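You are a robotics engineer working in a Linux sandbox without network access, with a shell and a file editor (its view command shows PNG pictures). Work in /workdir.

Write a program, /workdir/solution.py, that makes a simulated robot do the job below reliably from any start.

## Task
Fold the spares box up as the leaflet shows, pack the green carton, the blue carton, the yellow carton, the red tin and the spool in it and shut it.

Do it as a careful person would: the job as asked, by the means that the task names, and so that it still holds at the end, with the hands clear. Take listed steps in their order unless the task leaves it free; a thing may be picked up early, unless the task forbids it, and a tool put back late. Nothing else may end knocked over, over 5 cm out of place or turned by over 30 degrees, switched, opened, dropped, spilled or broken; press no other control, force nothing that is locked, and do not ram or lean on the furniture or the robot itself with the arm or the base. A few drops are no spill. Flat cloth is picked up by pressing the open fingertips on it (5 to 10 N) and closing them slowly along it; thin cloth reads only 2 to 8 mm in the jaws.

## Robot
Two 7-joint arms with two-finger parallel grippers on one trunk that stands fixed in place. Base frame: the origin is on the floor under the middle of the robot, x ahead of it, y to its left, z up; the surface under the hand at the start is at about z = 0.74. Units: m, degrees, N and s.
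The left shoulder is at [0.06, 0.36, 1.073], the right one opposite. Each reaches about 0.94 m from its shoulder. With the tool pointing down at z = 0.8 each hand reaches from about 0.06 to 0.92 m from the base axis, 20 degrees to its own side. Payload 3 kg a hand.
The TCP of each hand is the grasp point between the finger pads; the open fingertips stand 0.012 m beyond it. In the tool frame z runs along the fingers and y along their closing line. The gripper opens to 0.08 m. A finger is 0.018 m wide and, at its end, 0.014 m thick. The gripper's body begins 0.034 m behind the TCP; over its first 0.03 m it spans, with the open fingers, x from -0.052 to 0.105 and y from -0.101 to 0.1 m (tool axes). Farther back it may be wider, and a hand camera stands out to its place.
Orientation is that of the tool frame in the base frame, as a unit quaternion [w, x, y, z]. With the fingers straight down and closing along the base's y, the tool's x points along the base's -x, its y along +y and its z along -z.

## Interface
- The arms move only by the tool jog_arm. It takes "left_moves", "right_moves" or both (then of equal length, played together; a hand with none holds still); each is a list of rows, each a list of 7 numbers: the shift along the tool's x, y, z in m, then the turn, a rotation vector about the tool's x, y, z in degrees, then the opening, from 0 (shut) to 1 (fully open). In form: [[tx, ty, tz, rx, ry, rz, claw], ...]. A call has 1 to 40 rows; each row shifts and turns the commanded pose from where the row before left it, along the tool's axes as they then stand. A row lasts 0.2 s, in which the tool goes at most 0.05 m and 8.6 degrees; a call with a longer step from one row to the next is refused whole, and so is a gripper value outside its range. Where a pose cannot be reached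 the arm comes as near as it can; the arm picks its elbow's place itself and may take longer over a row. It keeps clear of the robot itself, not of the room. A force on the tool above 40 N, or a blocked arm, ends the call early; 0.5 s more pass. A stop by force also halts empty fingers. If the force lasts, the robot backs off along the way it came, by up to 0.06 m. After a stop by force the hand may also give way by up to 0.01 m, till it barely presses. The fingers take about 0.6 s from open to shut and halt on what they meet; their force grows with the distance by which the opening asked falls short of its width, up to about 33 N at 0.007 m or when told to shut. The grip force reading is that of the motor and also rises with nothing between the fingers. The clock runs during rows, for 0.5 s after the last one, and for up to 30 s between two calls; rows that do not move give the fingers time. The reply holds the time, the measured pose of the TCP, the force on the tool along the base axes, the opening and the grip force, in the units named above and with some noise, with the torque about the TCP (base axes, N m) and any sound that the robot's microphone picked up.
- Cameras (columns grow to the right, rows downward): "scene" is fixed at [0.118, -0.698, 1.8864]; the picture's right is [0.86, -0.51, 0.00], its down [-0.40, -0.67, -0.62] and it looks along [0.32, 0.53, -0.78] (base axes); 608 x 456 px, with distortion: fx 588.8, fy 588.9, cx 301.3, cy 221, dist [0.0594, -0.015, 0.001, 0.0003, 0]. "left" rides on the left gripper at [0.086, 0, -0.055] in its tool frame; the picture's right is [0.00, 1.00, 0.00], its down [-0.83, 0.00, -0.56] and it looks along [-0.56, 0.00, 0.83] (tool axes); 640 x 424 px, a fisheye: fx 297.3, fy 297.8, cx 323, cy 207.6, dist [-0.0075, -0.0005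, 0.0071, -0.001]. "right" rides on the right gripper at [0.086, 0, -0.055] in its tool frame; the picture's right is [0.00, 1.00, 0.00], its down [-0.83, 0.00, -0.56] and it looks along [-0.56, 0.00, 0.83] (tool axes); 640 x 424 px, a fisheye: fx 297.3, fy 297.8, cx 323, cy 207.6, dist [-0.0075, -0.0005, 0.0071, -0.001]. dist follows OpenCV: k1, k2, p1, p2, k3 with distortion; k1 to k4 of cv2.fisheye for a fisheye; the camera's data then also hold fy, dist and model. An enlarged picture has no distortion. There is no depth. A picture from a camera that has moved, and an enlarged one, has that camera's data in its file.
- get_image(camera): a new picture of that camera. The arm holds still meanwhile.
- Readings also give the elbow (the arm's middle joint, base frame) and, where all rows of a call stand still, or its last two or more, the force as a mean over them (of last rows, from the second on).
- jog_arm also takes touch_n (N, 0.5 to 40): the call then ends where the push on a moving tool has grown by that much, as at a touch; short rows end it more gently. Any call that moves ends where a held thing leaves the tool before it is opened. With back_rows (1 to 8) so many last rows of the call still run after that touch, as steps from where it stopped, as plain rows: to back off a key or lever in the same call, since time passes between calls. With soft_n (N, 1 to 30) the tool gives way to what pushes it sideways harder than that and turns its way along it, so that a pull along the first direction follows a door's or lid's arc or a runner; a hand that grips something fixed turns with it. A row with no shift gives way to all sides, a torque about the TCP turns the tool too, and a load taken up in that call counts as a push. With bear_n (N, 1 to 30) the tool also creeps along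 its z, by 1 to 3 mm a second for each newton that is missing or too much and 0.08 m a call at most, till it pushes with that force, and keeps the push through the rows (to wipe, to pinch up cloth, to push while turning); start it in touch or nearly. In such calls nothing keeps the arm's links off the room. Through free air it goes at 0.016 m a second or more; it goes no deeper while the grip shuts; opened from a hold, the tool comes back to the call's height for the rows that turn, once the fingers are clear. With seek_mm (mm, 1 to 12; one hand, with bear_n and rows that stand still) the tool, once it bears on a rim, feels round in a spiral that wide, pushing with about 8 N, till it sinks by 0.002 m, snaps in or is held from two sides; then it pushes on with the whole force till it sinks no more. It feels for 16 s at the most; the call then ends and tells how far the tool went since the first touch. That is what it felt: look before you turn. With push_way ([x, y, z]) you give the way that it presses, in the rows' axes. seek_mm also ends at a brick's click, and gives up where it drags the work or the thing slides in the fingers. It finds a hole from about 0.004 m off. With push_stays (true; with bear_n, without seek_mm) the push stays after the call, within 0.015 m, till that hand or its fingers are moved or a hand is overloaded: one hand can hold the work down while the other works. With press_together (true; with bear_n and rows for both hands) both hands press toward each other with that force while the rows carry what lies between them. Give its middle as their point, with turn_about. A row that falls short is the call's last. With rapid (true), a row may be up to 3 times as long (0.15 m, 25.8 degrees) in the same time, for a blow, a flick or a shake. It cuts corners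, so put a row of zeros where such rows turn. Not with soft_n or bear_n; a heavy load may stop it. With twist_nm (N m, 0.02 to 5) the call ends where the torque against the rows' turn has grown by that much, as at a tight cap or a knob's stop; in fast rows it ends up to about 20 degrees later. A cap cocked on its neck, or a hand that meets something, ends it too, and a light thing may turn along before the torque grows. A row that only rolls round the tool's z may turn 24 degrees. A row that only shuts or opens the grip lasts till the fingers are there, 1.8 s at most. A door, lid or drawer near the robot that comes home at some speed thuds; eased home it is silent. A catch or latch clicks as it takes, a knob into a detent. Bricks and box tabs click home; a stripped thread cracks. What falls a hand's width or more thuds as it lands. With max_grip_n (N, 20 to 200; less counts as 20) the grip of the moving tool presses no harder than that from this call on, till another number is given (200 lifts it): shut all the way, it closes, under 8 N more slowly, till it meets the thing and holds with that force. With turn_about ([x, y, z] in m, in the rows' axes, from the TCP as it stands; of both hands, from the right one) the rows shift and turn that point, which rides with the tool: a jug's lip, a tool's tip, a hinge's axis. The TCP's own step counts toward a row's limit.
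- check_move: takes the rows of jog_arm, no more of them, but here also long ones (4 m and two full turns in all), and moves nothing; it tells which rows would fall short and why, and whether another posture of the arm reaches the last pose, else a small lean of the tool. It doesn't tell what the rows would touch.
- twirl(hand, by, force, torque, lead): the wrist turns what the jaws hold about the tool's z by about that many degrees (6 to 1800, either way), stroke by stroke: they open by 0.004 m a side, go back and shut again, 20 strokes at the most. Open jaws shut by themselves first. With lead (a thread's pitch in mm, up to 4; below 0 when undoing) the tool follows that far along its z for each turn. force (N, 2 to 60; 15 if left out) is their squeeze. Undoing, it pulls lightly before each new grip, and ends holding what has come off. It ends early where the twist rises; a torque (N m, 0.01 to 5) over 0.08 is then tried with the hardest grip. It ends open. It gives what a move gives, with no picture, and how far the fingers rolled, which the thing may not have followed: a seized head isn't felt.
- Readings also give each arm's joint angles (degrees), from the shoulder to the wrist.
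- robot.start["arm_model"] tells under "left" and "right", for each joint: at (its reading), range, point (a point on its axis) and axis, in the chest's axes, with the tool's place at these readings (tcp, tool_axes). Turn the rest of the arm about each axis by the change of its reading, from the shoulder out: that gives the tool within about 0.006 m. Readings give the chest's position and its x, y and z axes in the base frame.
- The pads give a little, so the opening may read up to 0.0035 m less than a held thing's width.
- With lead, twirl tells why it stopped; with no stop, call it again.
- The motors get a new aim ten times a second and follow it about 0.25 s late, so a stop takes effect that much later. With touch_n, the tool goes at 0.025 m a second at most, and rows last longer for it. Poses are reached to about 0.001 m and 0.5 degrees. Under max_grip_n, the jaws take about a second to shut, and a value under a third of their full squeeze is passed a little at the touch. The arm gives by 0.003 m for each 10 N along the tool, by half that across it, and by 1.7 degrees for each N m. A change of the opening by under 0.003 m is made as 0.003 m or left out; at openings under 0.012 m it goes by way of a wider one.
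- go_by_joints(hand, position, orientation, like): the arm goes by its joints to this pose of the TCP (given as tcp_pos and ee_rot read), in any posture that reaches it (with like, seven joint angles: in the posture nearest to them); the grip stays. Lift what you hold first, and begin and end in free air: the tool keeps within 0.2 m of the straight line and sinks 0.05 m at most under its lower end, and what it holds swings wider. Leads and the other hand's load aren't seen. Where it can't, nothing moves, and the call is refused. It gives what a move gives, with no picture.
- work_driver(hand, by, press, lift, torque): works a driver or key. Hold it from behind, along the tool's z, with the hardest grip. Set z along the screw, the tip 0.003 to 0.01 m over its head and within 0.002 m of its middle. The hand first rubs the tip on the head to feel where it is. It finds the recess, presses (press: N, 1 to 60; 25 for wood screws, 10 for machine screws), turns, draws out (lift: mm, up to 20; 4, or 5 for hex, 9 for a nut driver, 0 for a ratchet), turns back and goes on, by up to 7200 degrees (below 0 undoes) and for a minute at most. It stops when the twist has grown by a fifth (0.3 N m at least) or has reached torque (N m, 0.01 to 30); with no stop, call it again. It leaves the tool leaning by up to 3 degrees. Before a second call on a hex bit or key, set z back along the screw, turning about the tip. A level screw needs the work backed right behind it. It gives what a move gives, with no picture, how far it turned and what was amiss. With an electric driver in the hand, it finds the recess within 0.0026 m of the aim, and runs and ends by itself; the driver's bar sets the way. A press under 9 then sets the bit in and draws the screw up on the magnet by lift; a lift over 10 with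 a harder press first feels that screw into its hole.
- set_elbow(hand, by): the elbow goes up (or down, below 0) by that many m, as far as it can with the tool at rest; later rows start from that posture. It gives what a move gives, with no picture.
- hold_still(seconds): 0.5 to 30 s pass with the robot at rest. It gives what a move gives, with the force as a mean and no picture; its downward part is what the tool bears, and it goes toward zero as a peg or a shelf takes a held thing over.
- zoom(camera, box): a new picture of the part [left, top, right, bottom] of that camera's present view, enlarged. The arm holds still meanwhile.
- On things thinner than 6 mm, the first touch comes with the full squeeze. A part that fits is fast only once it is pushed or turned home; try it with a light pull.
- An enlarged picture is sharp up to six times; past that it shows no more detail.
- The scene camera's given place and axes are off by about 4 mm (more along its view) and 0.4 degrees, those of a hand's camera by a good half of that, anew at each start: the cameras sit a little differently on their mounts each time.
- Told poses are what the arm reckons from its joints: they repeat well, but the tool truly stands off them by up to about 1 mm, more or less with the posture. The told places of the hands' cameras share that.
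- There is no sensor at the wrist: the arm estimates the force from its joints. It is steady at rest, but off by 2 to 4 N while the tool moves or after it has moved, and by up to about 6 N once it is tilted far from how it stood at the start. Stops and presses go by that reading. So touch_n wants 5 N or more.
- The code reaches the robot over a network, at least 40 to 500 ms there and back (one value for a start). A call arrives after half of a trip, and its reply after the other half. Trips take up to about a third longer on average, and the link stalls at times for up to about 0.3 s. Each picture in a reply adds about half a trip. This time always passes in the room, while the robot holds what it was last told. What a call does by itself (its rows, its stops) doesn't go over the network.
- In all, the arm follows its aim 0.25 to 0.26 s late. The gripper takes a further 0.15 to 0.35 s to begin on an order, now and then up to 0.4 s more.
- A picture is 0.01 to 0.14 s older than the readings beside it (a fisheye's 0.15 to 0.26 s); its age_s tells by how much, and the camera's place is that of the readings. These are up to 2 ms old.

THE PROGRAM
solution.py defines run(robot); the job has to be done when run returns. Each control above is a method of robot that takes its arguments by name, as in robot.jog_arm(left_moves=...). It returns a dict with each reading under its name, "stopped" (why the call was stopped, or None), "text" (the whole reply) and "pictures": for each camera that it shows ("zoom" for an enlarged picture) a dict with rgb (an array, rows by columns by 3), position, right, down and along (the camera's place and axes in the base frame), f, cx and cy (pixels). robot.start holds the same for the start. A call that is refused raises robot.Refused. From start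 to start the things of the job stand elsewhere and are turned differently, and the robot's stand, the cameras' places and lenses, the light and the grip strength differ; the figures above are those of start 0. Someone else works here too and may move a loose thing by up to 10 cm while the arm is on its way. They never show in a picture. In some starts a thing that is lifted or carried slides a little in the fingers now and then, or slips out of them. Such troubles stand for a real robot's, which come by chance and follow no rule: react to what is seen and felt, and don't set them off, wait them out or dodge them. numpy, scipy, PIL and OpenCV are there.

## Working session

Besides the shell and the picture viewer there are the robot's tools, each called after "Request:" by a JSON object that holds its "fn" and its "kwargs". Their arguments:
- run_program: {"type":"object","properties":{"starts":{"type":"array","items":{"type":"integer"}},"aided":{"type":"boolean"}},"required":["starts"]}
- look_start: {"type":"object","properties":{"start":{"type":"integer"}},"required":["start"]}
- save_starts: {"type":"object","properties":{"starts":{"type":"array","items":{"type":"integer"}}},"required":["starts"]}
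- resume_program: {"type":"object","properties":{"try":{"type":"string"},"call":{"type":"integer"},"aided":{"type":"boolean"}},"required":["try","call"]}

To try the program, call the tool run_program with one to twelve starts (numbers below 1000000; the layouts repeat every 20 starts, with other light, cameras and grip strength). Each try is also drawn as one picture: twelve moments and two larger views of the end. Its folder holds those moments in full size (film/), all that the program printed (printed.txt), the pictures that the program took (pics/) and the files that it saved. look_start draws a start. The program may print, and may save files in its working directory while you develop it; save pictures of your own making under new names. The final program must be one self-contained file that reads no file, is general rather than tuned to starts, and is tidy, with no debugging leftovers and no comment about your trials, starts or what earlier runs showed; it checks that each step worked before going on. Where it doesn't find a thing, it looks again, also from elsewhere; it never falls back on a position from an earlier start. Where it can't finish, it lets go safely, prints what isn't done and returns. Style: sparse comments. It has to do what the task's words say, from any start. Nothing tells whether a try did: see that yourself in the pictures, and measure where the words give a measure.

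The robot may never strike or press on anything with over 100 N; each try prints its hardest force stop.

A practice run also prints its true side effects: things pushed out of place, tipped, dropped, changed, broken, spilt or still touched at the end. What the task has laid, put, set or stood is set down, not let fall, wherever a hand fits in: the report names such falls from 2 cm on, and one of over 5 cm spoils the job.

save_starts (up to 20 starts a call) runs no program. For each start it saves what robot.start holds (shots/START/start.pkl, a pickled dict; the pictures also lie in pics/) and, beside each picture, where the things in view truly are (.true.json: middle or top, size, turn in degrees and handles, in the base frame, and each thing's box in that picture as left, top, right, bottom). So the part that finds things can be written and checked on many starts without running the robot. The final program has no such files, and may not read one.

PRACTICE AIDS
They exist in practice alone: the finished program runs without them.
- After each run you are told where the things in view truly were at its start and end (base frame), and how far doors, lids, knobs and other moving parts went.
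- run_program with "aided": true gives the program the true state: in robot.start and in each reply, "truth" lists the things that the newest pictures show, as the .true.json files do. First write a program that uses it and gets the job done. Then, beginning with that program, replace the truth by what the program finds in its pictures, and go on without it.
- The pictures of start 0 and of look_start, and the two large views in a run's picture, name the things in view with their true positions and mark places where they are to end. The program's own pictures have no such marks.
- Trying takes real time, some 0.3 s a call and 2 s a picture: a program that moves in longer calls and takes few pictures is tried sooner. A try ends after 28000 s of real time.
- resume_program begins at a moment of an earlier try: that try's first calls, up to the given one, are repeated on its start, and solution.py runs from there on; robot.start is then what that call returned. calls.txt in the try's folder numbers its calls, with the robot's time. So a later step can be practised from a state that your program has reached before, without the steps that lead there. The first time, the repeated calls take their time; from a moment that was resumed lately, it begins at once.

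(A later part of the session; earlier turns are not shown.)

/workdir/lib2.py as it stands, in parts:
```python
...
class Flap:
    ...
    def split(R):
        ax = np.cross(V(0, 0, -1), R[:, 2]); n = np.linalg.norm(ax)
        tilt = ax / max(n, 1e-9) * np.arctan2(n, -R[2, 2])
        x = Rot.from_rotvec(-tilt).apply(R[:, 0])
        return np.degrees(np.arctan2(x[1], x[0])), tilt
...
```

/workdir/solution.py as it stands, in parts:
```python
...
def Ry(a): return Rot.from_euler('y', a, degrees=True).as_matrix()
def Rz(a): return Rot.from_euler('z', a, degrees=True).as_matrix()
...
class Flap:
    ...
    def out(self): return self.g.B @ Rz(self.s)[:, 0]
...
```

```bash
cd /workdir && for f in exp_g.py exp_wf.py exp_raise2.py exp_close2.py kin.py; do echo "#### $f"; cat $f; done
```

```text
#### exp_g.py
def wing(g, P, H, s, top):
    y = 188 if s == 0 else -188
    f = Flap(g, P, s, 86.5, 34.3, y)
    fly(g, P, *f.at(129, 5), 0.35)
    hold(g, H, s + 180, 45, 22, 26, y=-y)
    f.table(); f.first()
    k, _ = f.preload(0.4, 7); f.dx += k + 4
    f.go([f.arc(a, 4, 20) for a in range(18, 91, 9)], step=0.008); g.say('90', P)
    aa = list(range(99, top, 9)) + [top]
    f.go([f.arc(a, 4, 20) for a in aa], step=0.008); g.say(top, P)
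    f.go([f.arc(a, 4, 20) for a in (130, 110, 90, 70)] + [(115, 70, 20)], step=0.015, wait=1); g.say('rest')
    g.unpress(H, 0.08)

def run(robot):
    g = Rig(robot); g.frame_from_truth()
    fly(g, 'right', V(0.5, -0.3, 0.95), g.tool(90))
    fly(g, 'left', *g.tip((0, -65.5, 22), g.tool(0)), 0.45)
    g.go(left=[(*g.tip((0, -65.5, 22), g.tool(0)), 0.05)], wait=2)
    g.c, g.B = V(0.53, 0.07, 0.74), Rz(155)
    g.go(left=[g.tip((0, -65.5, 22), g.tool(0))], step=0.01, astep=3)
    g.go(left=[(*g.tip((0, -65.5, 22), g.tool(0)), 0.45)], wait=2)
    fly(g, 'left', *g.tip((140, 188, 150), g.tool(0)))
    fly(g, 'right', *g.tip((-140, 188, 150), g.tool(180)))
    g.shot('w0', at=(0, 150, 20)); g.say('moved'); g.frame_from_truth()
    wing(g, 'left', 'right', 0, 145); g.shot('w1', at=(0, 150, 20)); g.frame_from_truth()
    g.go(left=[g.tip((100, 188, 100), g.tool(0, 0, 20))])
    wing(g, 'right', 'left', 180, 145); g.shot('w2', at=(0, 150, 20)); g.frame_from_truth()
    P, H = 'right', 'left'
    fly(g, H, *g.tip((0, 40, 150), g.tool(-90)))
    f = Flap(g, P, 90, 240, 34)
    fly(g, P, *f.at(282, 5), 1)
    hold(g, H, -90, -160, 20, 26); g.shot('w3', at=(0, 150, 20))
    f.table(); f.first()
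    k, _ = f.preload(0.4, 7); f.dx += k + 4
    f.go([f.arc(a, 4, 25) for a in range(18, 73, 9)], step=0.008); g.say('72', P)
    f.go([(285, 25, 10)]); g.unpress(H)
    hold(g, H, -90, -118, 18)
    f.go([f.arc(a, 4, 25) for a in range(45, 136, 9)], step=0.008); g.say(135, P)
    f.go([f.arc(a, 4, 25) for a in (145, 155, 160)], step=0.008); g.say(160, P)
    f.go([f.arc(a, 4, 25) for a in (130, 110, 90, 70)] + [(275, 70, 20)], step=0.015, wait=1); g.say('rest')
    g.unpress(H, 0.08); g.shot('w4', at=(0, 150, 20)); g.say('end')
#### exp_wf.py
def u(a): return V(np.cos(np.radians(a)), np.sin(np.radians(a)))
def run(robot):
    g = Rig(robot); g.frame_from_truth()
    g.unpress('left', 0.08)
    fly(g, 'left', *g.tip((0, -50, 130), g.tool(-90)))
    fly(g, 'right', *g.tip((-120, 188, 130), g.tool(180, 180, 15)), 0.35)
    for P, H, s in (('left', 'right', 0), ('right', 'left', 180)):
        y = 188 if s == 0 else -188
        f = Flap(g, P, s, 86.5, 34.3, y); f.dz = 1.1
        fly(g, P, *f.at(104, 27, 15), 0.35)
        hold(g, H, s + 180, 60, 20, 22, claw=0.35, y=-y)
        flatten(g, f, ())
        f.go([(104, 80, 15)]); g.unpress(H, 0.08)
    fly(g, 'left', *g.tip((150, 60, 130), g.tool(-30)))
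    fly(g, 'left', *g.tip((0, -30, 130), g.tool(-90)))
    P, H = 'right', 'left'
    f = Flap(g, P, 90, 240, 34); f.dz = 1.1
    fly(g, P, *f.at(282, 5), 1)
    hold(g, H, -90, -150, 20, 26)
    k, F = f.preload(2.5, 12)
    f.go([(f.hx + k - 5 * t + f.L * np.cos(t), 2.5 + f.L * np.sin(t)) for t in np.radians(np.linspace(0, 32, 5)[1:])]); g.say('p1', P)
    f.go([(284, 14), (284, 4)]); g.say('rest')
    k, _ = f.preload(2.2, 7); f.dx += k + 4
    f.go([f.arc(a, 4, 25) for a in range(18, 118, 9)], step=0.008); g.say('117', P)
    f.go([f.arc(a, 4, 25) for a in (100, 80, 60)] + [(275, 12, 15)], step=0.015, wait=1); g.say('rest')
    g.unpress(H, 0.08)
    hold(g, H, -90, 35, 18, 24)
    pts = []
    for a, b, c in ((0, 0, 55), (0, 0, 65), (4, 3, 72), (10, 6, 75), (18, 9, 78), (26, 11, 78)):
        p = V(69, 1.5) + 43 * u(a) + 128 * u(a + b) + 10 * u(a + b + c) + 1.5 * u(a + b + c - 90)
        pts.append((*p, 15))
    f.go(pts, step=0.015); g.say('lift', P); g.shot('l1', at=(0, 150, 60), size=0.2)
#### exp_raise2.py
def u(a): return V(np.cos(np.radians(a)), np.sin(np.radians(a)))
def run(robot):
    g = Rig(robot); g.frame_from_truth()
    P, H = 'right', 'left'
    f = Flap(g, P, 90, 69, 172.5); f.dz = 1.1
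    f.go([(240, 80, 18), (265, 45, 22), (265, 10, 22)], wait=2); g.say('rest')
    for aa in ((6, 10, 14, 18, 22), (26, 32, 38, 44, 50), (58, 66, 74, 82, 90), (96, 102)):
        pts = []
        for a in aa:
            t = np.radians(a); r = 171 - np.interp(a, [10, 40, 90], [3, 9, 16]); d = np.interp(a, [6, 20, 68], [8, 12, 2])
            pts.append((69 + r * np.cos(t) + d * np.sin(t), 1.5 + r * np.sin(t) - d * np.cos(t), 22))
        f.go(pts, step=0.02); g.say(aa[-1], P)
    f.go([(100, 160, 22), (160, 130, 22), (220, 100, 22), (260, 100, 22)]); g.say('rest')
    g.unpress(H, 0.08); g.shot('l9', at=(0, 80, 80), size=0.25); g.frame_from_truth(); g.say('end')
    hold(g, H, -90, 64, 25, 26, z=44)
    def at(a, b, r):
        p = V(69, 1.5) + 43 * u(a) + r * u(a + b) + (1.5 + np.interp(a + b, [20, 68], [12, 0])) * u(a + b - 90)
        return p[0], p[1] - 1.1, 22
    f.go([at(30, 0, 135), at(36, 4, 122)])
    for ss in ((45, 6, 120), (55, 9, 118), (70, 11, 116), (82, 12, 112), (88, 20, 104)), ((89, 30, 92), (89, 40, 80)):
        f.go([at(*s) for s in ss], step=0.02); g.say(ss[-1], P, H)
    R = g.tool(-90, -90, 8)
    g.go(left=[(g.cmd[H][0] + V(0, 0, 0.012), g.cmd[H][1]), g.tip((0, -105, 60), g.tool(-90, -90, 25), (-9, 0, 12))]); g.say('free', P)
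    f.go([at(89, 50, 70), at(89, 60, 62), at(89, 68, 58)], step=0.008, wait=1); g.say('22', P); g.shot('c1', at=(0, 0, 60), size=0.15)
    g.go(left=[g.tip((0, -100, 52), R, (-9, 0, 12))])
    for y in (-80, -70, -63, -57):
        g.go(left=[g.tip((0, y, 52), R, (-9, 0, 12))], step=0.004, wait=1); g.say(y, P, H)
    g.shot('c2', at=(0, 0, 60), size=0.15)
    for b in (74, 80):
        f.go([at(89, b, 58)], step=0.003, wait=1); g.say(b, P, H)
    g.go(left=[g.tip((0, -90, 55), R, (-9, 0, 12)), g.tip((0, -170, 120), R, (-9, 0, 12))]); g.say('away', P)
    f.go([at(89, 86, 58), at(89, 93, 58)], step=0.003, wait=1); g.say(93, P)
    x, z, l = at(89, 91, 58)
    f.go([(x, z + 20, l)], step=0.003); g.say('up', P)
    f.go([(x, z + 120, l)]); fly(g, P, V(0.5, -0.1, 1.0), g.tool(90))
    g.shot('c3', at=(0, 0, 60), size=0.15); g.say('end')
    for i in range(2):
        g.take(robot.hold_still(seconds=30)); g.say('later')
#### exp_close2.py
def u(a): return V(np.cos(np.radians(a)), np.sin(np.radians(a)))
def run(robot):
    g = Rig(robot); g.frame_from_truth()
    P, H = 'right', 'left'
    f = Flap(g, P, 90, 69, 172.5); f.dz = 1.1
    def at(a, b, r):
        p = V(69, 1.5) + 43 * u(a) + r * u(a + b) + (1.5 + np.interp(a + b, [20, 68], [12, 0])) * u(a + b - 90)
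        return p[0], p[1] - 1.1, 22
    R = g.tool(-90, -90, 8)
    g.cmd[H] = (g.pos(H), g.rot(H)); g.say('22', P, H)
    g.go(left=[g.tip((0, -100, 52), R, (-9, 0, 12))])
    for y in (-80, -70, -63, -57):
        g.go(left=[g.tip((0, y, 52), R, (-9, 0, 12))], step=0.004, wait=1); g.say(y, P, H)
    for b in (74, 80):
        f.go([at(89, b, 58)], step=0.003, wait=1); g.say(b, P, H)
    g.go(left=[g.tip((0, -90, 55), R, (-9, 0, 12)), g.tip((0, -170, 120), R, (-9, 0, 12))]); g.say('away', P)
    f.go([at(89, 86, 58), at(89, 93, 58)], step=0.003, wait=1); g.say(93, P)
    x, z, l = at(89, 91, 58)
    f.go([(x, z + 20, l)], step=0.003); g.say('up', P)
    f.go([(x, z + 120, l)]); fly(g, P, V(0.5, -0.1, 1.0), g.tool(90))
    g.shot('c3', at=(0, 0, 60), size=0.15); g.say('end')
    for i in range(2):
        g.take(robot.hold_still(seconds=30)); g.say('later')
#### kin.py
from lib1 import *
M = pickle.load(open('/workdir/shots/8/start.pkl', 'rb'))['arm_model']
CH = V(0, 0, 1.073)
def fk(h, q):
    m = M[h]; R = np.eye(3); t = np.zeros(3); pts = []; axs = []
    for i in range(7):
        a = np.array(m['axis'][i]); a /= np.linalg.norm(a); p = np.array(m['point'][i])
        pts.append(R @ p + t + CH); axs.append(R @ a)
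        r = cv2.Rodrigues(a * np.radians(q[i] - m['at'][i]))[0]
        t = R @ (p - r @ p) + t; R = R @ r
    return R @ np.array(m['tcp']) + t + CH, R @ np.array(m['tool_axes']).T, np.array(pts), np.array(axs)
def ik(h, q, p, R, it=60):
    q = np.array(q, float); rg = np.array(M[h]['range'])
    for _ in range(it):
        P, Q, pts, axs = fk(h, q)
        e = np.r_[p - P, 0.3 * cv2.Rodrigues(R @ Q.T)[0].ravel()]
        if np.linalg.norm(e) < 2e-4: break
        J = np.vstack([np.cross(axs, P - pts).T, 0.3 * axs.T])
        dq = J.T @ np.linalg.solve(J @ J.T + 1e-4 * np.eye(6), e)
        dq *= min(1, 0.15 / np.abs(dq).max())
        q = np.clip(q + np.degrees(dq), rg[:, 0], rg[:, 1])
    return q, np.linalg.norm(e)
def spheres(h, q):
    P, R, pts, axs = fk(h, q)
    out = []
    def cap(a, b, r, n=5):
        for s in np.linspace(0, 1, n): out.append([*(a + s * (b - a)), r])
    T = lambda x, y, z: P + R @ V(x, y, z) / 1000
    cap(T(0, -80, -55), T(0, 80, -55), 0.023, 9); cap(T(0, -75, -88), T(0, 75, -88), 0.025, 9)
    cap(T(-40, 0, -55), T(-40, 0, -70), 0.018, 2); cap(T(93, 0, -65), T(30, 0, -92), 0.018, 4)
    cap(T(0, 0, -145), T(0, 0, -250), 0.046); cap(T(0, 0, 0), T(0, 0, -20), 0.02, 2)
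    cap(T(-30, 30, -135), T(-52, 52, -135), 0.025, 2); cap(T(30, 30, -135), T(52, 52, -135), 0.0, 2)
    w = pts[5]; a6 = axs[5]; a5 = (w - pts[3]); a5 = axs[4] * np.sign(axs[4] @ a5)
    sg = SG[h]
    cap(w - 0.02 * sg * a6, w + 0.07 * sg * a6, 0.052, 4); cap(w, T(0, 0, -207), 0.05, 3)
    cap(w + 0.085 * sg * a6 - 0.05 * a5, w + 0.06 * sg * a6 - 0.2 * a5, 0.03); cap(w - 0.2 * a5, w - 0.36 * a5, 0.06)
    cap(pts[3] - 0.06 * axs[3], pts[3] + 0.06 * axs[3], 0.06, 3); cap(pts[2], pts[0], 0.06, 6)
    return np.array(out)
SG = {'left': 1, 'right': 1}
def clear(ql, qr):
    a, b = spheres('left', ql), spheres('right', qr)
    d = np.linalg.norm(a[:, None, :3] - b[None, :, :3], axis=-1) - a[:, None, 3] - b[None, :, 3]
    return d.min(), np.unravel_index(d.argmin(), d.shape)
HOME = {h: np.array(M[h]['at']) for h in M}
if __name__ == '__main__':
    ql = [12.6, 46.5, 16.1, 99.4, -1.8, 45.4, -134.0]; qr = [28.6, 29.6, 11.0, 129.5, -14.6, 22.1, 32.0]
    for sl in (1, -1):
        for sr in (1, -1):
            SG.update(left=sl, right=sr); print(sl, sr, clear(ql, qr))
    for h, q in (('left', ql), ('right', qr), ('left', [20.3, 6.9, 30.9, 139.6, -6.3, 34.6, 76.2]), ('right', [1.2, 47.0, 29.3, 110.2, 9.4, 26.0, -96.3])):
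        P, R, pts, axs = fk(h, q); print(P.round(4), ik(h, HOME[h], P, R)[0].round(1), q, axs[5].round(2))
def tool(yaw, cam, ld=0, lean=0):
    return Rz(yaw + ld) @ Ry(lean) @ Rz(cam - ld + 180) @ DOWN
def solve(h, p, R):
    best = None
    for d in (0, -120, 120):
        q0 = HOME[h].copy(); q0[6] = np.clip(q0[6] + d - 40, -200, 110)
        q, e = ik(h, q0, p, R)
        if e < 1e-3 and (best is None or abs(q[2]) < abs(best[2])): best = q
    return best
```

```bash
cd /workdir && cat tmp/top.py; cat tmp/zone.py; ls runs | tail -50 | tr '\n' ' '; ls runs/048_start8; cat runs/031*/solution.py | tail -22; cat runs/026*/printed.txt | cut -c1-220 | tail -25
```

```text
import sys; sys.path.insert(0,'/workdir')
from lib1 import *
import json
S=400
xs=np.arange(1.15,0.15,-1/S); ys=np.arange(0.6,-0.6,-1/S)
Y,X=np.meshgrid(ys,xs)
P=np.stack([X,Y,0*X+0.742],-1)
T=[]
for i in range(20):
    s=pickle.load(open(f'shots/{i}/start.pkl','rb'))
    out=np.zeros(X.shape+(3,),np.uint8); best=np.full(X.shape,1e9)
    for c in ('scene','left','right'):
        p=s['pictures'][c]
        uv=project(p,P).astype(np.float32); h,w=p['rgb'].shape[:2]
        im=cv2.remap(p['rgb'],uv[...,0],uv[...,1],cv2.INTER_LINEAR)
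        ok=(uv[...,0]>0)&(uv[...,0]<w-1)&(uv[...,1]>0)&(uv[...,1]<h-1)
        d=np.linalg.norm(P-p['position'],axis=-1)
        if c!='scene': ok&=(uv[...,1]<275)&(np.hypot(uv[...,0]-320,uv[...,1]-210)<300)
        m=ok&(d<best); out[m]=im[m]; best[m]=d[m]
    out=cv2.cvtColor(out,cv2.COLOR_RGB2BGR)
    for x in (0.3,0.5,0.7,0.9): v=int((1.15-x)*S); cv2.line(out,(0,v),(12,v),(0,255,255)); cv2.putText(out,str(x),(14,v+4),0,0.4,(0,255,255))
    cv2.putText(out,str(i),(5,25),0,0.9,(0,0,255),2)
    T.append(out)
cv2.imwrite('tmp/tops.png',np.vstack([np.hstack(T[r*4:r*4+4]) for r in range(5)]))
import sys; sys.path.insert(0,'/workdir')
from kin import *
def pose(c,yaw,p,cam,ld=None,lean=0):
    R=tool(yaw,cam,cam if ld is None else ld,lean)
    return V(c[0],c[1],0.74)+Rz(yaw)@V(*p)/1000, R
A={ # name: (left pose, right pose)
'sideN0':(((150,0,13),0,None,0),((-41,0,18),180,None,22)),
'sideN1':(((78,0,33),0,None,20),((-41,0,18),180,None,22)),
'sideF0':(((41,0,18),0,None,22),((-160,0,13),180,None,0)),
'sideF1':(((41,0,18),0,None,22),((-78,0,33),180,None,20)),
'sideF2':(((41,0,18),0,None,22),((-105,0,45),180,None,20)),
'earFF':(((-135,-77,22),180,None,14),((0,145,17),90,None,10)),
'earFN':(((135,-77,22),0,None,14),((0,145,17),90,None,10)),
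'earFF2':(((-88,-40,22),-90,None,8),((0,145,17),90,None,10)),
'earBF':(((0,-135,17),-90,None,10),((-135,77,22),180,None,14)),
'earBN':(((0,-135,17),-90,None,10),((135,77,22),0,None,14)),
'earBN2':(((0,-135,17),-90,None,10),((88,40,22),90,None,8)),
'front':(((0,-85,95),-90,None,25),((0,10,17),90,None,8)),
'roll':(((0,-50,40),0,None,0),((0,185,17),90,None,15))}
B={'wingN':(((70,188,22),0,None,0),((-56,188,18),180,None,20)),
'wingF0':(((56,188,18),0,None,20),((-140,188,13),180,None,0)),
'wingF1':(((56,188,18),0,None,20),((-70,188,22),180,None,0)),
'flap':(((0,155,18),-90,None,20),((0,243,33),90,None,20)),
'raise':(((0,-30,18),-90,None,18),((0,30,150),90,None,22)),
'close':(((0,-62,61),-90,None,38),((0,30,100),90,None,22)),
'tuck':(((0,-67,62),-90,None,8),((0,28,70),90,None,22)),
'packF':(((-45,32,25),-90,None,0),None),'packF2':(None,((-45,-28,25),90,None,0))}
def ev(S,c,yaw):
    w=(1,'');
    for n,(l,r) in S.items():
        q=[]
        for h,a in (('left',l),('right',r)):
            if a is None: continue
            p,R=pose(c,yaw,*a); x=solve(h,p,R)
            if x is None or x[3]<28: return '%-12s'%('X'+h[0]+n)
            q.append(x)
        if len(q)==2: w=min(w,(clear(*q)[0],n))
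    return '%-12s'%('%d %s'%(w[0]*1000,w[1]))
print(np.array(M['left']['range']).round().tolist())
for S,xs,ys in ((A,(0.38,0.46,0.54,0.6),(-0.07,0.02,0.1,0.18)),(B,(0.42,0.52,0.62,0.68),(-0.05,0.05,0.13,0.21))):
  for yaw in (145,157,169):
    print('yaw',yaw,'y=',ys)
    for x in xs: print('  x',x,' '.join(ev(S,(x,y),yaw) for y in ys),flush=True)
002_start4 003_start4 004_start4 005_start0 006_start0 007_start8 008_start8 009_start8 010_start8 011_start8 012_start8 013_start8 014_start8 015_start8 016_start8 017_start8 018_start8 019_start8 020_start8 021_start8 022_start8 023_start8 024_start8 025_start8 026_start8 027_start8 028_start8 029_start8 030_start8 031_start8 032_start8 033_start8 034_start8 035_start8 036_start8 037_start8 038_start8 039_start8 040_start8 041_start8 042_start8 043_start8 044_start8 045_start8 046_start8 047_start8 048_start8 c3.png
calls.txt
film
film.png
pics
printed.txt
solution.py
            q = r - gap / 2 - 6.75; k = 1.5 + out
            return at(91.5 - q * s + k * c, 65.7 + q * c + k * s, a, 14, z)
        q = r - 6.75
        return at(91.5 - q * s + 1.5 * c + gap / 2, 65.7 + q * c + 1.5 * s, 90, 14 - (a - 90) / 8, z)
    g.go(**{P: [(*arc(0, 30, 70), gap / 80), arc(0, 30), arc(0, 12)]})
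    for aa in ((0, 10, 20, 30), (40, 50, 60), (70, 80, 90), (100, 115, 130)):
        if g.go(**{P: [arc(a) for a in aa]}, step=0.01): raise RuntimeError('stop')
    end = at(91.5, 30, 90, 8); fin = at(87, 30, 90, 8)
    g.go(**{P: [end]}, step=0.01)
    g.go(**{P: [(*fin, final / 80)]}, wait=2); g.say('pinch %.1f %.1f' % (g.r[P + '_finger_gap'] * 1000, g.r[P + '_grasp_force']), P)
    g.go(**{P: [(*end, gap / 80)]}, wait=1)
    g.go(**{P: [arc(a) for a in (130, 110, 90)] + [arc(90, 12), arc(90, 12, 70)]}, step=0.015); g.say('rest')

def run(robot):
    g = Rig(robot); g.frame_from_truth(); P = 'left'
    R = g.tool(0)
    def pinch(gap, z, tilt=0, wait=2):
        g.go(left=[(*g.tip((0, -65.5, z), g.tool(0, -90, tilt)), gap / 80)], wait=wait, step=0.005, astep=4); g.say('z %d tilt %d gap %.1f %.1f' % (z, tilt, g.r[P + '_finger_gap'] * 1000, g.r[P + '_grasp_force']), P)
    pinch(34, 14); pinch(30, 8); pinch(16, 8); pinch(4, 9); pinch(4, 9, 8); pinch(4, 8, -6); pinch(4, 8)
    g.shot('r2', size=0.15); g.shot('r2h', 'left')
    pinch(30, 8)
    g.go(left=[g.tip((0, -65.5, 90), R)]); g.shot('r3h', 'left'); g.say('end')
hold t=124 | l [-0.5, -133.8, 17.0] e[0.0, 0.0, 0.0] F[3.3, -2.2, 19.7] | Lfe=89 Rfe=85 Rbe=-8 Lbe=-4 box[0, 0, 2] y-160 t0
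pinch 20.2 0.9 t=138 | r [87.9, 39.6, 19.3] e[0.9, -0.9, 0.7] F[1.5, 0.3, -0.7] | Rbe=161 Rs=76 Rfe=85 Lfe=89 box[0, 0, 2] y-160 t0
rest t=142 | Rbe=84 Lfe=89 Rfe=85 Rs=76 box[0, 0, 2] y-160 t0
pinch 23.9 0.1 t=156 | r [-85.3, 38.9, 19.3] e[1.7, -1.6, 0.7] F[-1.2, 1.6, -0.4] | Lbe=156 Ls=85 Lfe=89 Rfe=85 Rbe=84 box[1, 0, 2] y-160 t0
rest t=160 | Lbe=85 Lfe=89 Rfe=85 Ls=79 box[1, 1, 2] y-160 t0
ears t=164 | Lfe=89 Rfe=85 Lbe=85 Rbe=84 box[1, 0, 2] y-160 t0
hold t=171 | r [0.2, 6.3, 17.0] e[0.0, 0.0, 0.0] F[6.2, 2.8, 23.0] | Rbe=84 Lbe=85 Rs=76 Ls=79 Lfe=89 box[0, 0, 1] y-160 t0
  preload 0 -4.0 11.6
p1 t=178 | l [0.6, -155.1, 59.3] e[0.6, -0.3, -0.6] F[1.1, -0.1, -1.2] | r [-0.2, 6.2, 17.0] e[-0.4, -0.1, 0.0] F[4.8, 2.9, 24.9] | fw=1 Rbe=84 Lbe=85 Rs=76 Ls=79 Lfe=89 box[-1, 0, 1] y-160 t0
rest t=179 | fw=1 Rbe=84 Lbe=85 Rs=76 Ls=79 Lfe=89 Rfe=85 box[-1, 0, 1] y-160 t0
  preload 1 -6.3 8.2
45 t=187 | l [-0.2, -146.2, 70.4] e[-0.2, -1.1, 0.8] F[0.4, -4.5, -0.2] | iw=13 wt=22 fw=25 Rbe=84 Lbe=85 Rs=76 Ls=79 Lfe=89 Rfe=85 box[-1, 0, 1] y-160 t0
72 t=189 | l [-0.2, -111.1, 89.5] e[-0.2, -0.5, 0.3] F[0.1, -2.2, -1.7] | iw=8 wt=16 fw=59 Rbe=84 Lbe=85 Rs=76 Ls=79 Lfe=89 Rfe=85 box[-1, 0, 1] y-160 t0
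90 t=190 | l [0.2, -84.2, 93.6] e[0.2, -0.6, -0.2] F[0.4, -2.1, -0.1] | iw=7 wt=15 fw=79 Rbe=84 Lbe=85 Rfe=86 Rs=76 Ls=79 Lfe=89 box[-1, 0, 1] y-160 t0
rest t=193 | iw=1 wt=8 fw=38 Rbe=84 Lbe=85 Rs=76 Ls=79 Lfe=89 Rfe=85 box[-1, 0, 1] y-160 t0
end t=195 | iw=1 wt=8 Rbe=84 Lbe=85 Rs=76 Rfe=85 Ls=79 fw=37 Lfe=89 box[-1, 0, 2] y-160 t0
```

View /workdir/start0/pics/000_scene.png

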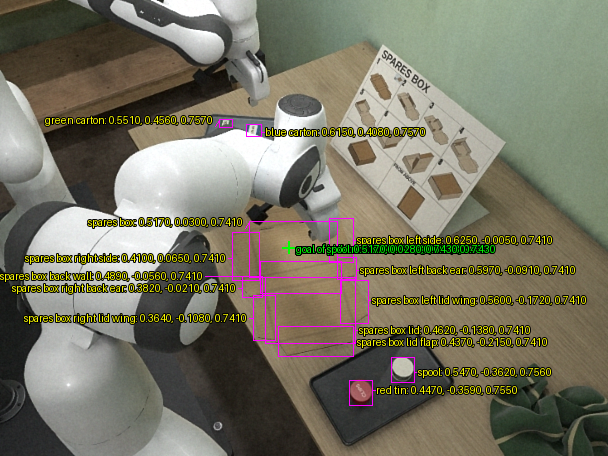

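View /workdir/start0/pics/000_right.png

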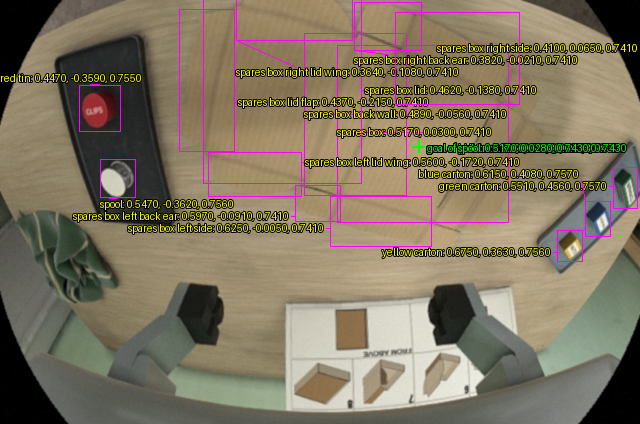

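```bash
cd /workdir && python3 -c "
import json,glob
for s in range(20):
    T={}
    for f in glob.glob(f'shots/{s}/pics/*.true.json'):
        for t in json.load(open(f))['things']: T[t['name']]=t
    if s==0: print([ (k, list(v.keys())) for k,v in T.items() if 'spares box ' not in k and 'spares box:' not in k][:14])
    o=f'{s:2d} '
    for k,v in T.items():
        if k.startswith('spares box') and k!='spares box': continue
        c=v.get('centre') or v.get('top')
        o+=f\"{k.split()[0][:4]}{k.split()[-1][:2]}({c[0]:.2f},{c[1]:.2f},{v.get('yaw',0):.0f}) \"
    print(o)
"
```

```text
[('spares box', ['name', 'centre', 'size', 'yaw', 'tilt', 'foot_top_z', 'box']), ('green carton', ['name', 'centre', 'size', 'yaw', 'tilt', 'foot_top_z', 'box']), ('blue carton', ['name', 'centre', 'size', 'yaw', 'tilt', 'foot_top_z', 'box']), ('yellow carton', ['name', 'centre', 'size', 'yaw', 'tilt', 'foot_top_z', 'box']), ('red tin', ['name', 'centre', 'size', 'yaw', 'tilt', 'foot_top_z']), ('spool', ['name', 'centre', 'size', 'yaw', 'tilt', 'foot_top_z', 'box'])]
 0 sparbo(0.52,0.03,162) greeca(0.55,0.46,53) blueca(0.61,0.41,53) yellca(0.68,0.36,53) redti(0.45,-0.36,88) spoosp(0.55,-0.36,88) 
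 1 sparbo(0.69,-0.07,-178) greeca(0.59,0.39,21) blueca(0.61,0.32,21) yellca(0.64,0.24,21) redti(0.64,-0.52,-149) spoosp(0.58,-0.43,-149) blactr(0.61,-0.48,-149) greytr(0.61,0.32,21) 
 2 sparbo(0.49,0.15,174) greeca(0.36,0.45,86) blueca(0.44,0.45,86) yellca(0.51,0.44,86) redti(0.41,-0.31,170) spoosp(0.43,-0.21,170) greytr(0.43,0.45,86) 
 3 sparbo(0.64,0.06,173) greeca(0.82,0.42,-73) blueca(0.74,0.40,-73) yellca(0.67,0.38,-73) redti(0.64,-0.36,-73) spoosp(0.55,-0.39,-73) greytr(0.74,0.40,-73) blactr(0.59,-0.38,-73) 
 4 sparbo(0.50,0.12,24) greeca(0.68,0.46,-101) blueca(0.60,0.47,-101) yellca(0.53,0.49,-101) redti(0.57,-0.21,-57) spoosp(0.49,-0.26,-57) 
 5 sparbo(0.56,0.10,-176) greeca(0.45,0.51,46) blueca(0.51,0.46,46) yellca(0.56,0.40,46) redti(0.62,-0.27,-67) spoosp(0.53,-0.31,-67) greytr(0.51,0.46,46) 
 6 sparbo(0.60,-0.03,148) greeca(0.63,0.25,-99) blueca(0.55,0.27,-99) yellca(0.48,0.28,-99) redti(0.62,-0.47,101) spoosp(0.72,-0.46,101) greytr(0.56,0.27,-99) 
 7 sparbo(0.62,0.05,169) greeca(0.75,0.36,-142) blueca(0.70,0.42,-142) yellca(0.65,0.48,-142) redti(0.57,-0.36,109) spoosp(0.67,-0.33,109) 
 8 sparbo(0.55,0.02,-160) greeca(0.58,0.34,-111) blueca(0.51,0.37,-111) yellca(0.44,0.40,-111) redti(0.52,-0.39,104) spoosp(0.62,-0.36,104) greytr(0.52,0.37,-111) 
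 9 sparbo(0.66,0.05,179) greeca(0.77,0.35,-175) blueca(0.77,0.43,-175) yellca(0.76,0.50,-175) redti(0.69,-0.32,-89) spoosp(0.59,-0.32,-89) 
10 sparbo(0.49,0.06,-176) greeca(0.51,0.33,101) blueca(0.59,0.34,101) yellca(0.67,0.36,101) redti(0.54,-0.34,-91) spoosp(0.44,-0.34,-91) blactr(0.49,-0.34,-91) greytr(0.59,0.34,101) 
11 sparbo(0.59,0.02,-175) greeca(0.71,0.31,-164) blueca(0.69,0.39,-164) yellca(0.67,0.46,-164) redti(0.66,-0.37,84) spoosp(0.76,-0.38,84) greytr(0.69,0.39,-164) 
12 sparbo(0.57,0.05,158) greeca(0.60,0.49,21) blueca(0.63,0.41,21) yellca(0.66,0.34,21) redti(0.44,-0.30,-6) spoosp(0.43,-0.41,-6) 
13 sparbo(0.44,0.04,173) greeca(0.60,0.33,-159) blueca(0.57,0.41,-159) yellca(0.55,0.48,-159) redti(0.61,-0.34,-89) spoosp(0.51,-0.34,-89) greytr(0.57,0.40,-159) 
14 sparbo(0.55,0.03,-176) greeca(0.61,0.33,175) blueca(0.61,0.41,175) yellca(0.62,0.49,175) redti(0.49,-0.45,170) spoosp(0.51,-0.35,170) greytr(0.61,0.41,175) 
15 sparbo(0.59,0.01,154) greeca(0.61,0.41,93) blueca(0.69,0.42,93) yellca(0.76,0.42,93) redti(0.50,-0.41,95) spoosp(0.60,-0.40,95) greytr(0.68,0.42,93) 
16 sparbo(0.49,0.14,-173) greeca(0.41,0.56,47) blueca(0.47,0.50,47) yellca(0.53,0.45,47) redti(0.48,-0.35,-166) spoosp(0.46,-0.25,-166) greytr(0.47,0.51,47) 
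17 sparbo(0.60,0.04,-152) greeca(0.48,0.42,83) blueca(0.56,0.41,83) yellca(0.63,0.41,83) redti(0.52,-0.35,-3) spoosp(0.52,-0.45,-3) greytr(0.56,0.42,83) 
18 sparbo(0.59,0.06,152) greeca(0.54,0.38,174) blueca(0.55,0.46,174) yellca(0.56,0.54,174) redti(0.63,-0.33,-108) spoosp(0.53,-0.30,-108) blactr(0.58,-0.31,-108) greytr(0.55,0.46,174) 
19 sparbo(0.57,-0.02,155) greeca(0.51,0.41,39) blueca(0.56,0.35,39) yellca(0.60,0.29,39) redti(0.46,-0.37,-11) spoosp(0.44,-0.47,-11) 
```

View /workdir/tmp/tops.png

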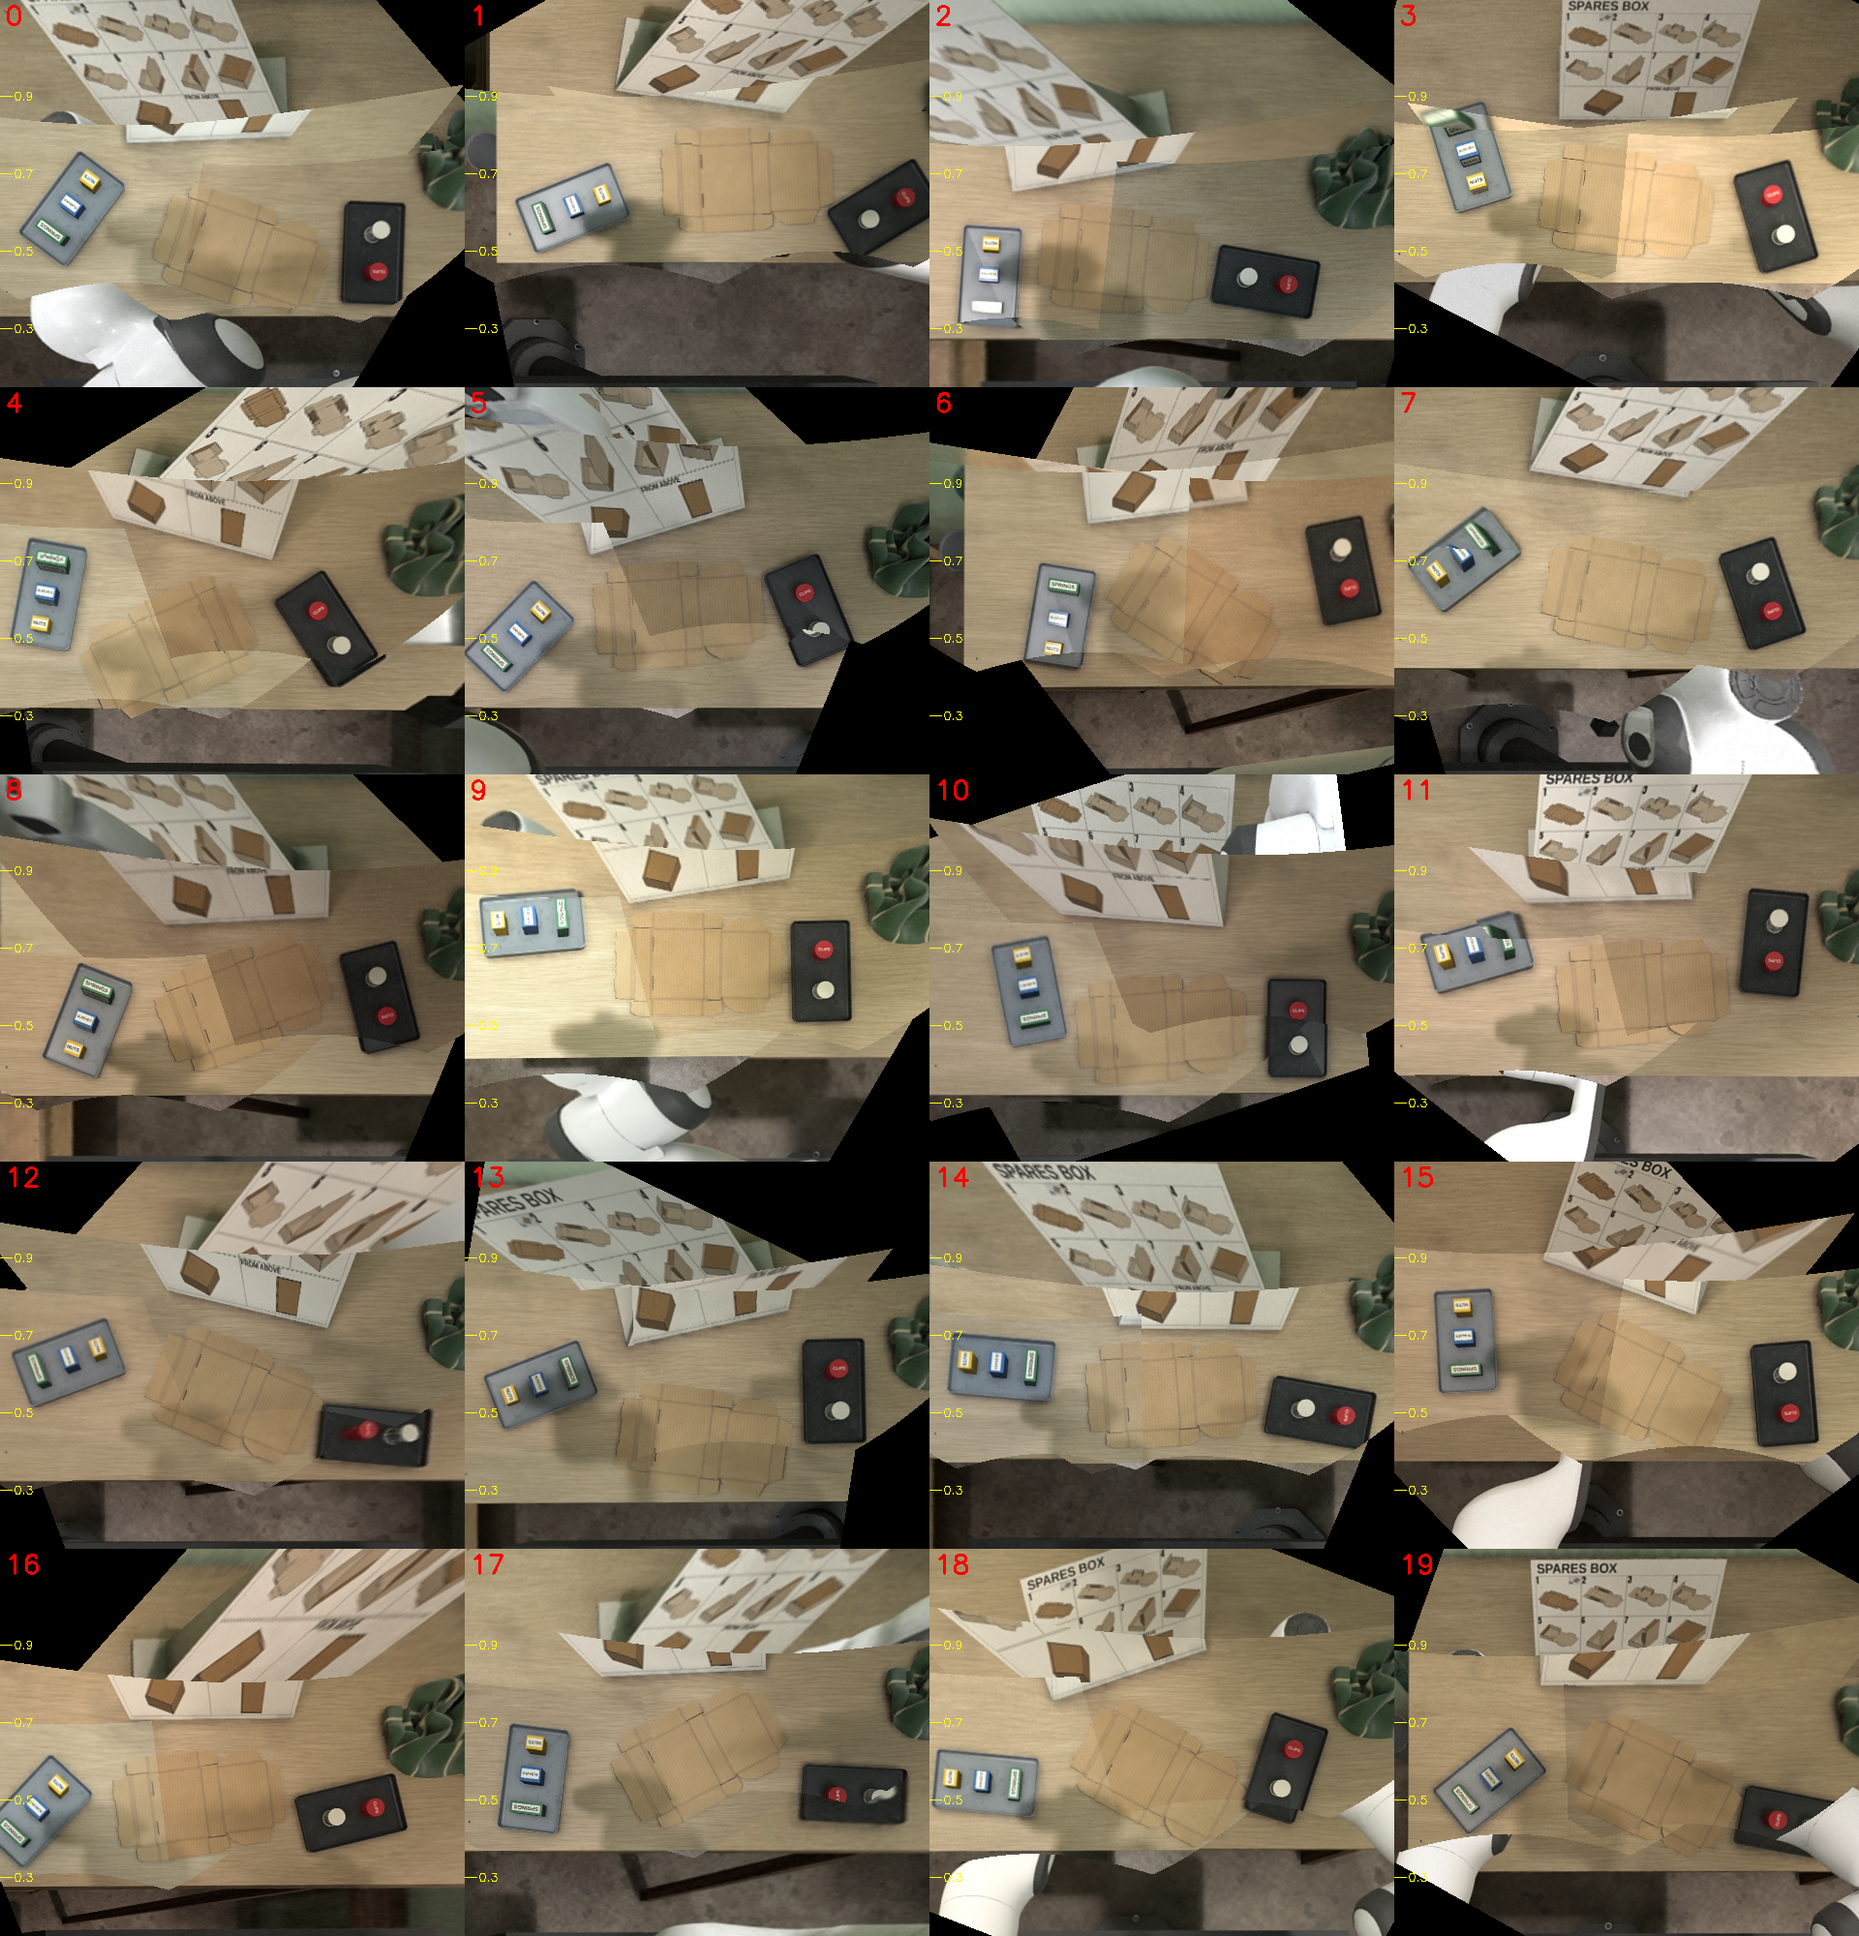

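```bash
mkdir -p /workdir/src /workdir/old && cd /workdir && mv exp_*.py old/ && cat > src/a_base.py <<'EOF'
"""Folds a mailer box from its flat blank, packs five things in it and shuts it.

Lengths are in mm with z measured from the table, angles are in degrees. A hand's
pose is (x, y, z, heading, lean, gap): the fingers point down, the camera stands out
toward the heading, and the wrist leans the same way.
"""
import cv2
import numpy as np
from scipy import ndimage, optimize
from scipy.spatial.transform import Rotation

BASE = np.array([0., 0., -740.])
SHOULDER = {'left': np.array([60., 360., 333.]), 'right': np.array([60., -360., 333.])}
HANDS = tuple(SHOULDER)
OPEN = 80.


class Trouble(Exception):
    """A step did not go as meant; the hands withdraw and look again."""


def vec(*values):
    return np.array(values, float)


def sin(angle):
    return np.sin(np.radians(angle))


def cos(angle):
    return np.cos(np.radians(angle))


def unit(angle):
    return np.stack([cos(angle), sin(angle)], -1)


def bearing(v):
    return np.degrees(np.arctan2(v[..., 1], v[..., 0]))


def wrap(angle, period=360):
    return (angle + period / 2) % period - period / 2


def spin(axis, angle):
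    return cv2.Rodrigues(np.radians(angle) * np.asarray(axis, float))[0]


def attitude(heading, lean):
    c, s, cl, sl = cos(heading), sin(heading), cos(lean), sin(lean)
    return np.array([[c * cl, s, -c * sl], [s * cl, -c, -s * sl], [-sl, 0, -cl]])


def hand_pose(point, heading, lean=0, gap=OPEN, corner=0):
    """The pose that puts the fingertips' end, taken `corner` toward the camera, at point."""
    return vec(*(point - attitude(heading, lean) @ vec(corner, 0, 12)), heading, lean, gap)


def wrist_heading(hand, pose):
    """The pose's heading, counted within the turn that the wrist can make."""
    low = bearing(pose[..., :2] - SHOULDER[hand][:2]) + (-45 if hand == 'left' else 45)
    return low + (pose[..., 3] - low) % 360


class Arms:
    """Moves the hands by poses and keeps track of what they were last told."""

    def __init__(self, robot):
        self.robot = robot
        self.reply = robot.start
        self.aim, self.pose = {}, {}
        for hand in HANDS:
            self.pose[hand] = vec(0, 0, 0, 0, 0, min(OPEN, self.gap(hand)))
            self.sync(hand)

    def position(self, hand):
        return np.array(self.reply[hand + '_tcp_pos']) * 1000 + BASE

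    def rotation(self, hand):
        w, x, y, z = self.reply[hand + '_ee_rot']
        return Rotation.from_quat([x, y, z, w]).as_matrix()

    def gap(self, hand):
        return self.reply[hand + '_finger_gap'] * 1000

    def force(self, hand):
        return np.array(self.reply.get(hand + '_mean force', self.reply[hand + '_contact_force']))

    def sync(self, hand):
        p, R = self.aim[hand] = self.position(hand), self.rotation(hand)
        heading = bearing(R[:, 0])
        lean = np.degrees(np.arcsin(-R[:2, 2] @ unit(heading)))
        self.pose[hand] = vec(*p, heading, lean, self.pose[hand][5])

    def row(self, hand, pose):
        p, R = self.aim[hand]
        q, Q = self.aim[hand] = pose[:3], attitude(*pose[3:5])
        self.pose[hand] = pose
        turn = np.degrees(Rotation.from_matrix(R.T @ Q).as_rotvec())
        return [*map(float, R.T @ (q - p) / 1000), *map(float, turn), float(pose[5] / OPEN)]

    def jog(self, rows, **options):
        """Plays the rows; tells whether an awaited touch ended them."""
        for i in range(0, len(next(iter(rows.values()))), 40):
            self.reply = self.robot.jog_arm(**{h + '_moves': r[i:i + 40] for h, r in rows.items()}, **options)
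            stopped, short = self.reply['stopped'], 'out of reach' in self.reply['text']
            if stopped or short:
                for hand in HANDS:
                    self.sync(hand)
                if stopped and 'touch_n' in options:
                    return True
                raise Trouble(stopped or 'a pose was out of reach')
        return False

    def follow(self, paths, step=40, turn=7, wait=0, unwind=False, **options):
        """Leads the hands in step through paths of equal length."""
        rows = {hand: [] for hand in paths}
        for goals in zip(*paths.values()):
            legs = {}
            for hand, goal in zip(paths, goals):
                start = vec(*self.pose[hand][:5], goal[5])
                leg = goal - start
                leg[3] = wrist_heading(hand, goal) - wrist_heading(hand, start) if unwind else wrap(leg[3])
                legs[hand] = start, leg
            need = max(max(np.linalg.norm(d[:3]) / step, np.hypot(*d[3:5]) / turn) for _, d in legs.values())
            count = max(1, int(np.ceil(need - 1e-6)))
            for hand, (start, leg) in legs.items():
                rows[hand] += [self.row(hand, start + leg * (i + 1) / count) for i in range(count)]
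        for hand in rows:
            rows[hand] += [[0.] * 6 + [float(self.pose[hand][5] / OPEN)]] * wait
        return self.jog(rows, **options)

    def go(self, hand, *poses, **options):
        return self.follow({hand: poses}, **options)

    def fly(self, goals, height=0, wait=0):
        """Up, across with the wrists turning the way they can, and down."""
        paths = {}
        for hand, goal in goals.items():
            up, over = self.pose[hand].copy(), goal.copy()
            up[2] = over[2] = max(height, up[2], over[2])
            paths[hand] = [up, over, goal]
        self.follow(paths, wait=wait, unwind=True)

    def shifted(self, hand, dz=0, gap=None):
        pose = self.pose[hand] + vec(0, 0, dz, 0, 0, 0)
        if gap is not None:
            pose[5] = gap
        return pose

    def grip(self, hand, gap, wait=2, **options):
        self.go(hand, self.shifted(hand, gap=gap), wait=wait, **options)

    def press(self, hand, force):
        """Bears straight down; the push stays until the hand is moved."""
        way = self.aim[hand][1].T @ vec(0, 0, -1)
        self.jog({hand: [[0.] * 6 + [float(self.pose[hand][5] / OPEN)]] * 5},
                 bear_n=force, push_stays=True, push_way=list(map(float, way)))
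        self.sync(hand)

    def release(self, hand, up=30):
        """Takes a push off slowly, and learns where the free hand is aimed."""
        self.go(hand, self.shifted(hand, up), step=10, wait=2)
        self.sync(hand)


class Frame:
    """The box's axes: x toward the side nearer the robot, y toward the lid."""

    def __init__(self, place, mirror):
        self.place, self.mirror = np.array(place, float), mirror
        self.origin = vec(*place[:2], 0)
        self.axes = spin((0, 0, 1), place[2]) * vec(mirror, 1, 1)

    def world(self, points):
        return self.origin + np.asarray(points, float) @ self.axes.T

    def local(self, points):
        return (points - self.origin) @ self.axes

    def heading(self, heading):
        return self.place[2] + (heading if self.mirror > 0 else 180 - heading)

    def pose(self, point, heading, lean=0, gap=OPEN, corner=0):
        return hand_pose(self.world(point), self.heading(heading), lean, gap, corner)
EOF
cat > src/t_survey.py <<'EOF'

import pickle
def run(robot):
    arms = Arms(robot); out = []
    def snap(tag, zoom=None):
        for h in HANDS:
            r = robot.zoom(camera=h, box=zoom) if zoom else robot.get_image(camera=h)
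            p = r['pictures']['zoom' if zoom else h]
            out.append(dict(tag=tag, hand=h, pic=p, truth=r['truth'], p=arms.position(h), R=arms.rotation(h), gap=arms.gap(h),
                            other={k: (arms.position(k), arms.rotation(k)) for k in HANDS}))
    T = {t['name']: t for t in robot.start['truth']}
    arms.fly({'left': vec(370, 190, 380, 180, 0, 80), 'right': vec(370, -190, 380, 180, 0, 80)}, wait=2); snap('o1')
    arms.fly({'left': vec(560, 330, 340, 130, 0, 80), 'right': vec(560, -330, 340, 230, 0, 80)}, wait=2); snap('o2')
    b = T['spares box']; m = 1 if cos(b['yaw']) < 0 else -1
    f = Frame((b['centre'][0] * 1000, b['centre'][1] * 1000, b['yaw']), m)
    F, L = HANDS[::m]
    arms.fly({F: f.pose((0, -110, 200), -90), L: f.pose((0, 130, 200), 90)}, wait=2); snap('w1'); snap('z1', [140, 30, 500, 290])
    c = f.world((0, 40, 0))
    arms.fly({h: hand_pose(c + vec(-40, s * 140, 230), 180) for h, s in (('left', 1), ('right', -1))}, wait=2); snap('w2')
    pickle.dump(out, open('data.pkl', 'wb'))
    print({k: (v.shape if k == 'rgb' else v) for k, v in out[6]['pic'].items()} if b['yaw'] < 100 and b['yaw'] > 0 else '')
EOF
cat src/a_base.py src/t_survey.py > solution.py && python3 -c "
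import solution as s, lib2, numpy as np
print(np.abs(s.attitude(40,15)-lib2.Rz(40)@lib2.Ry(15)@lib2.Rz(180)@lib2.DOWN).max())"
```

```text
2.220446049250313e-16
```

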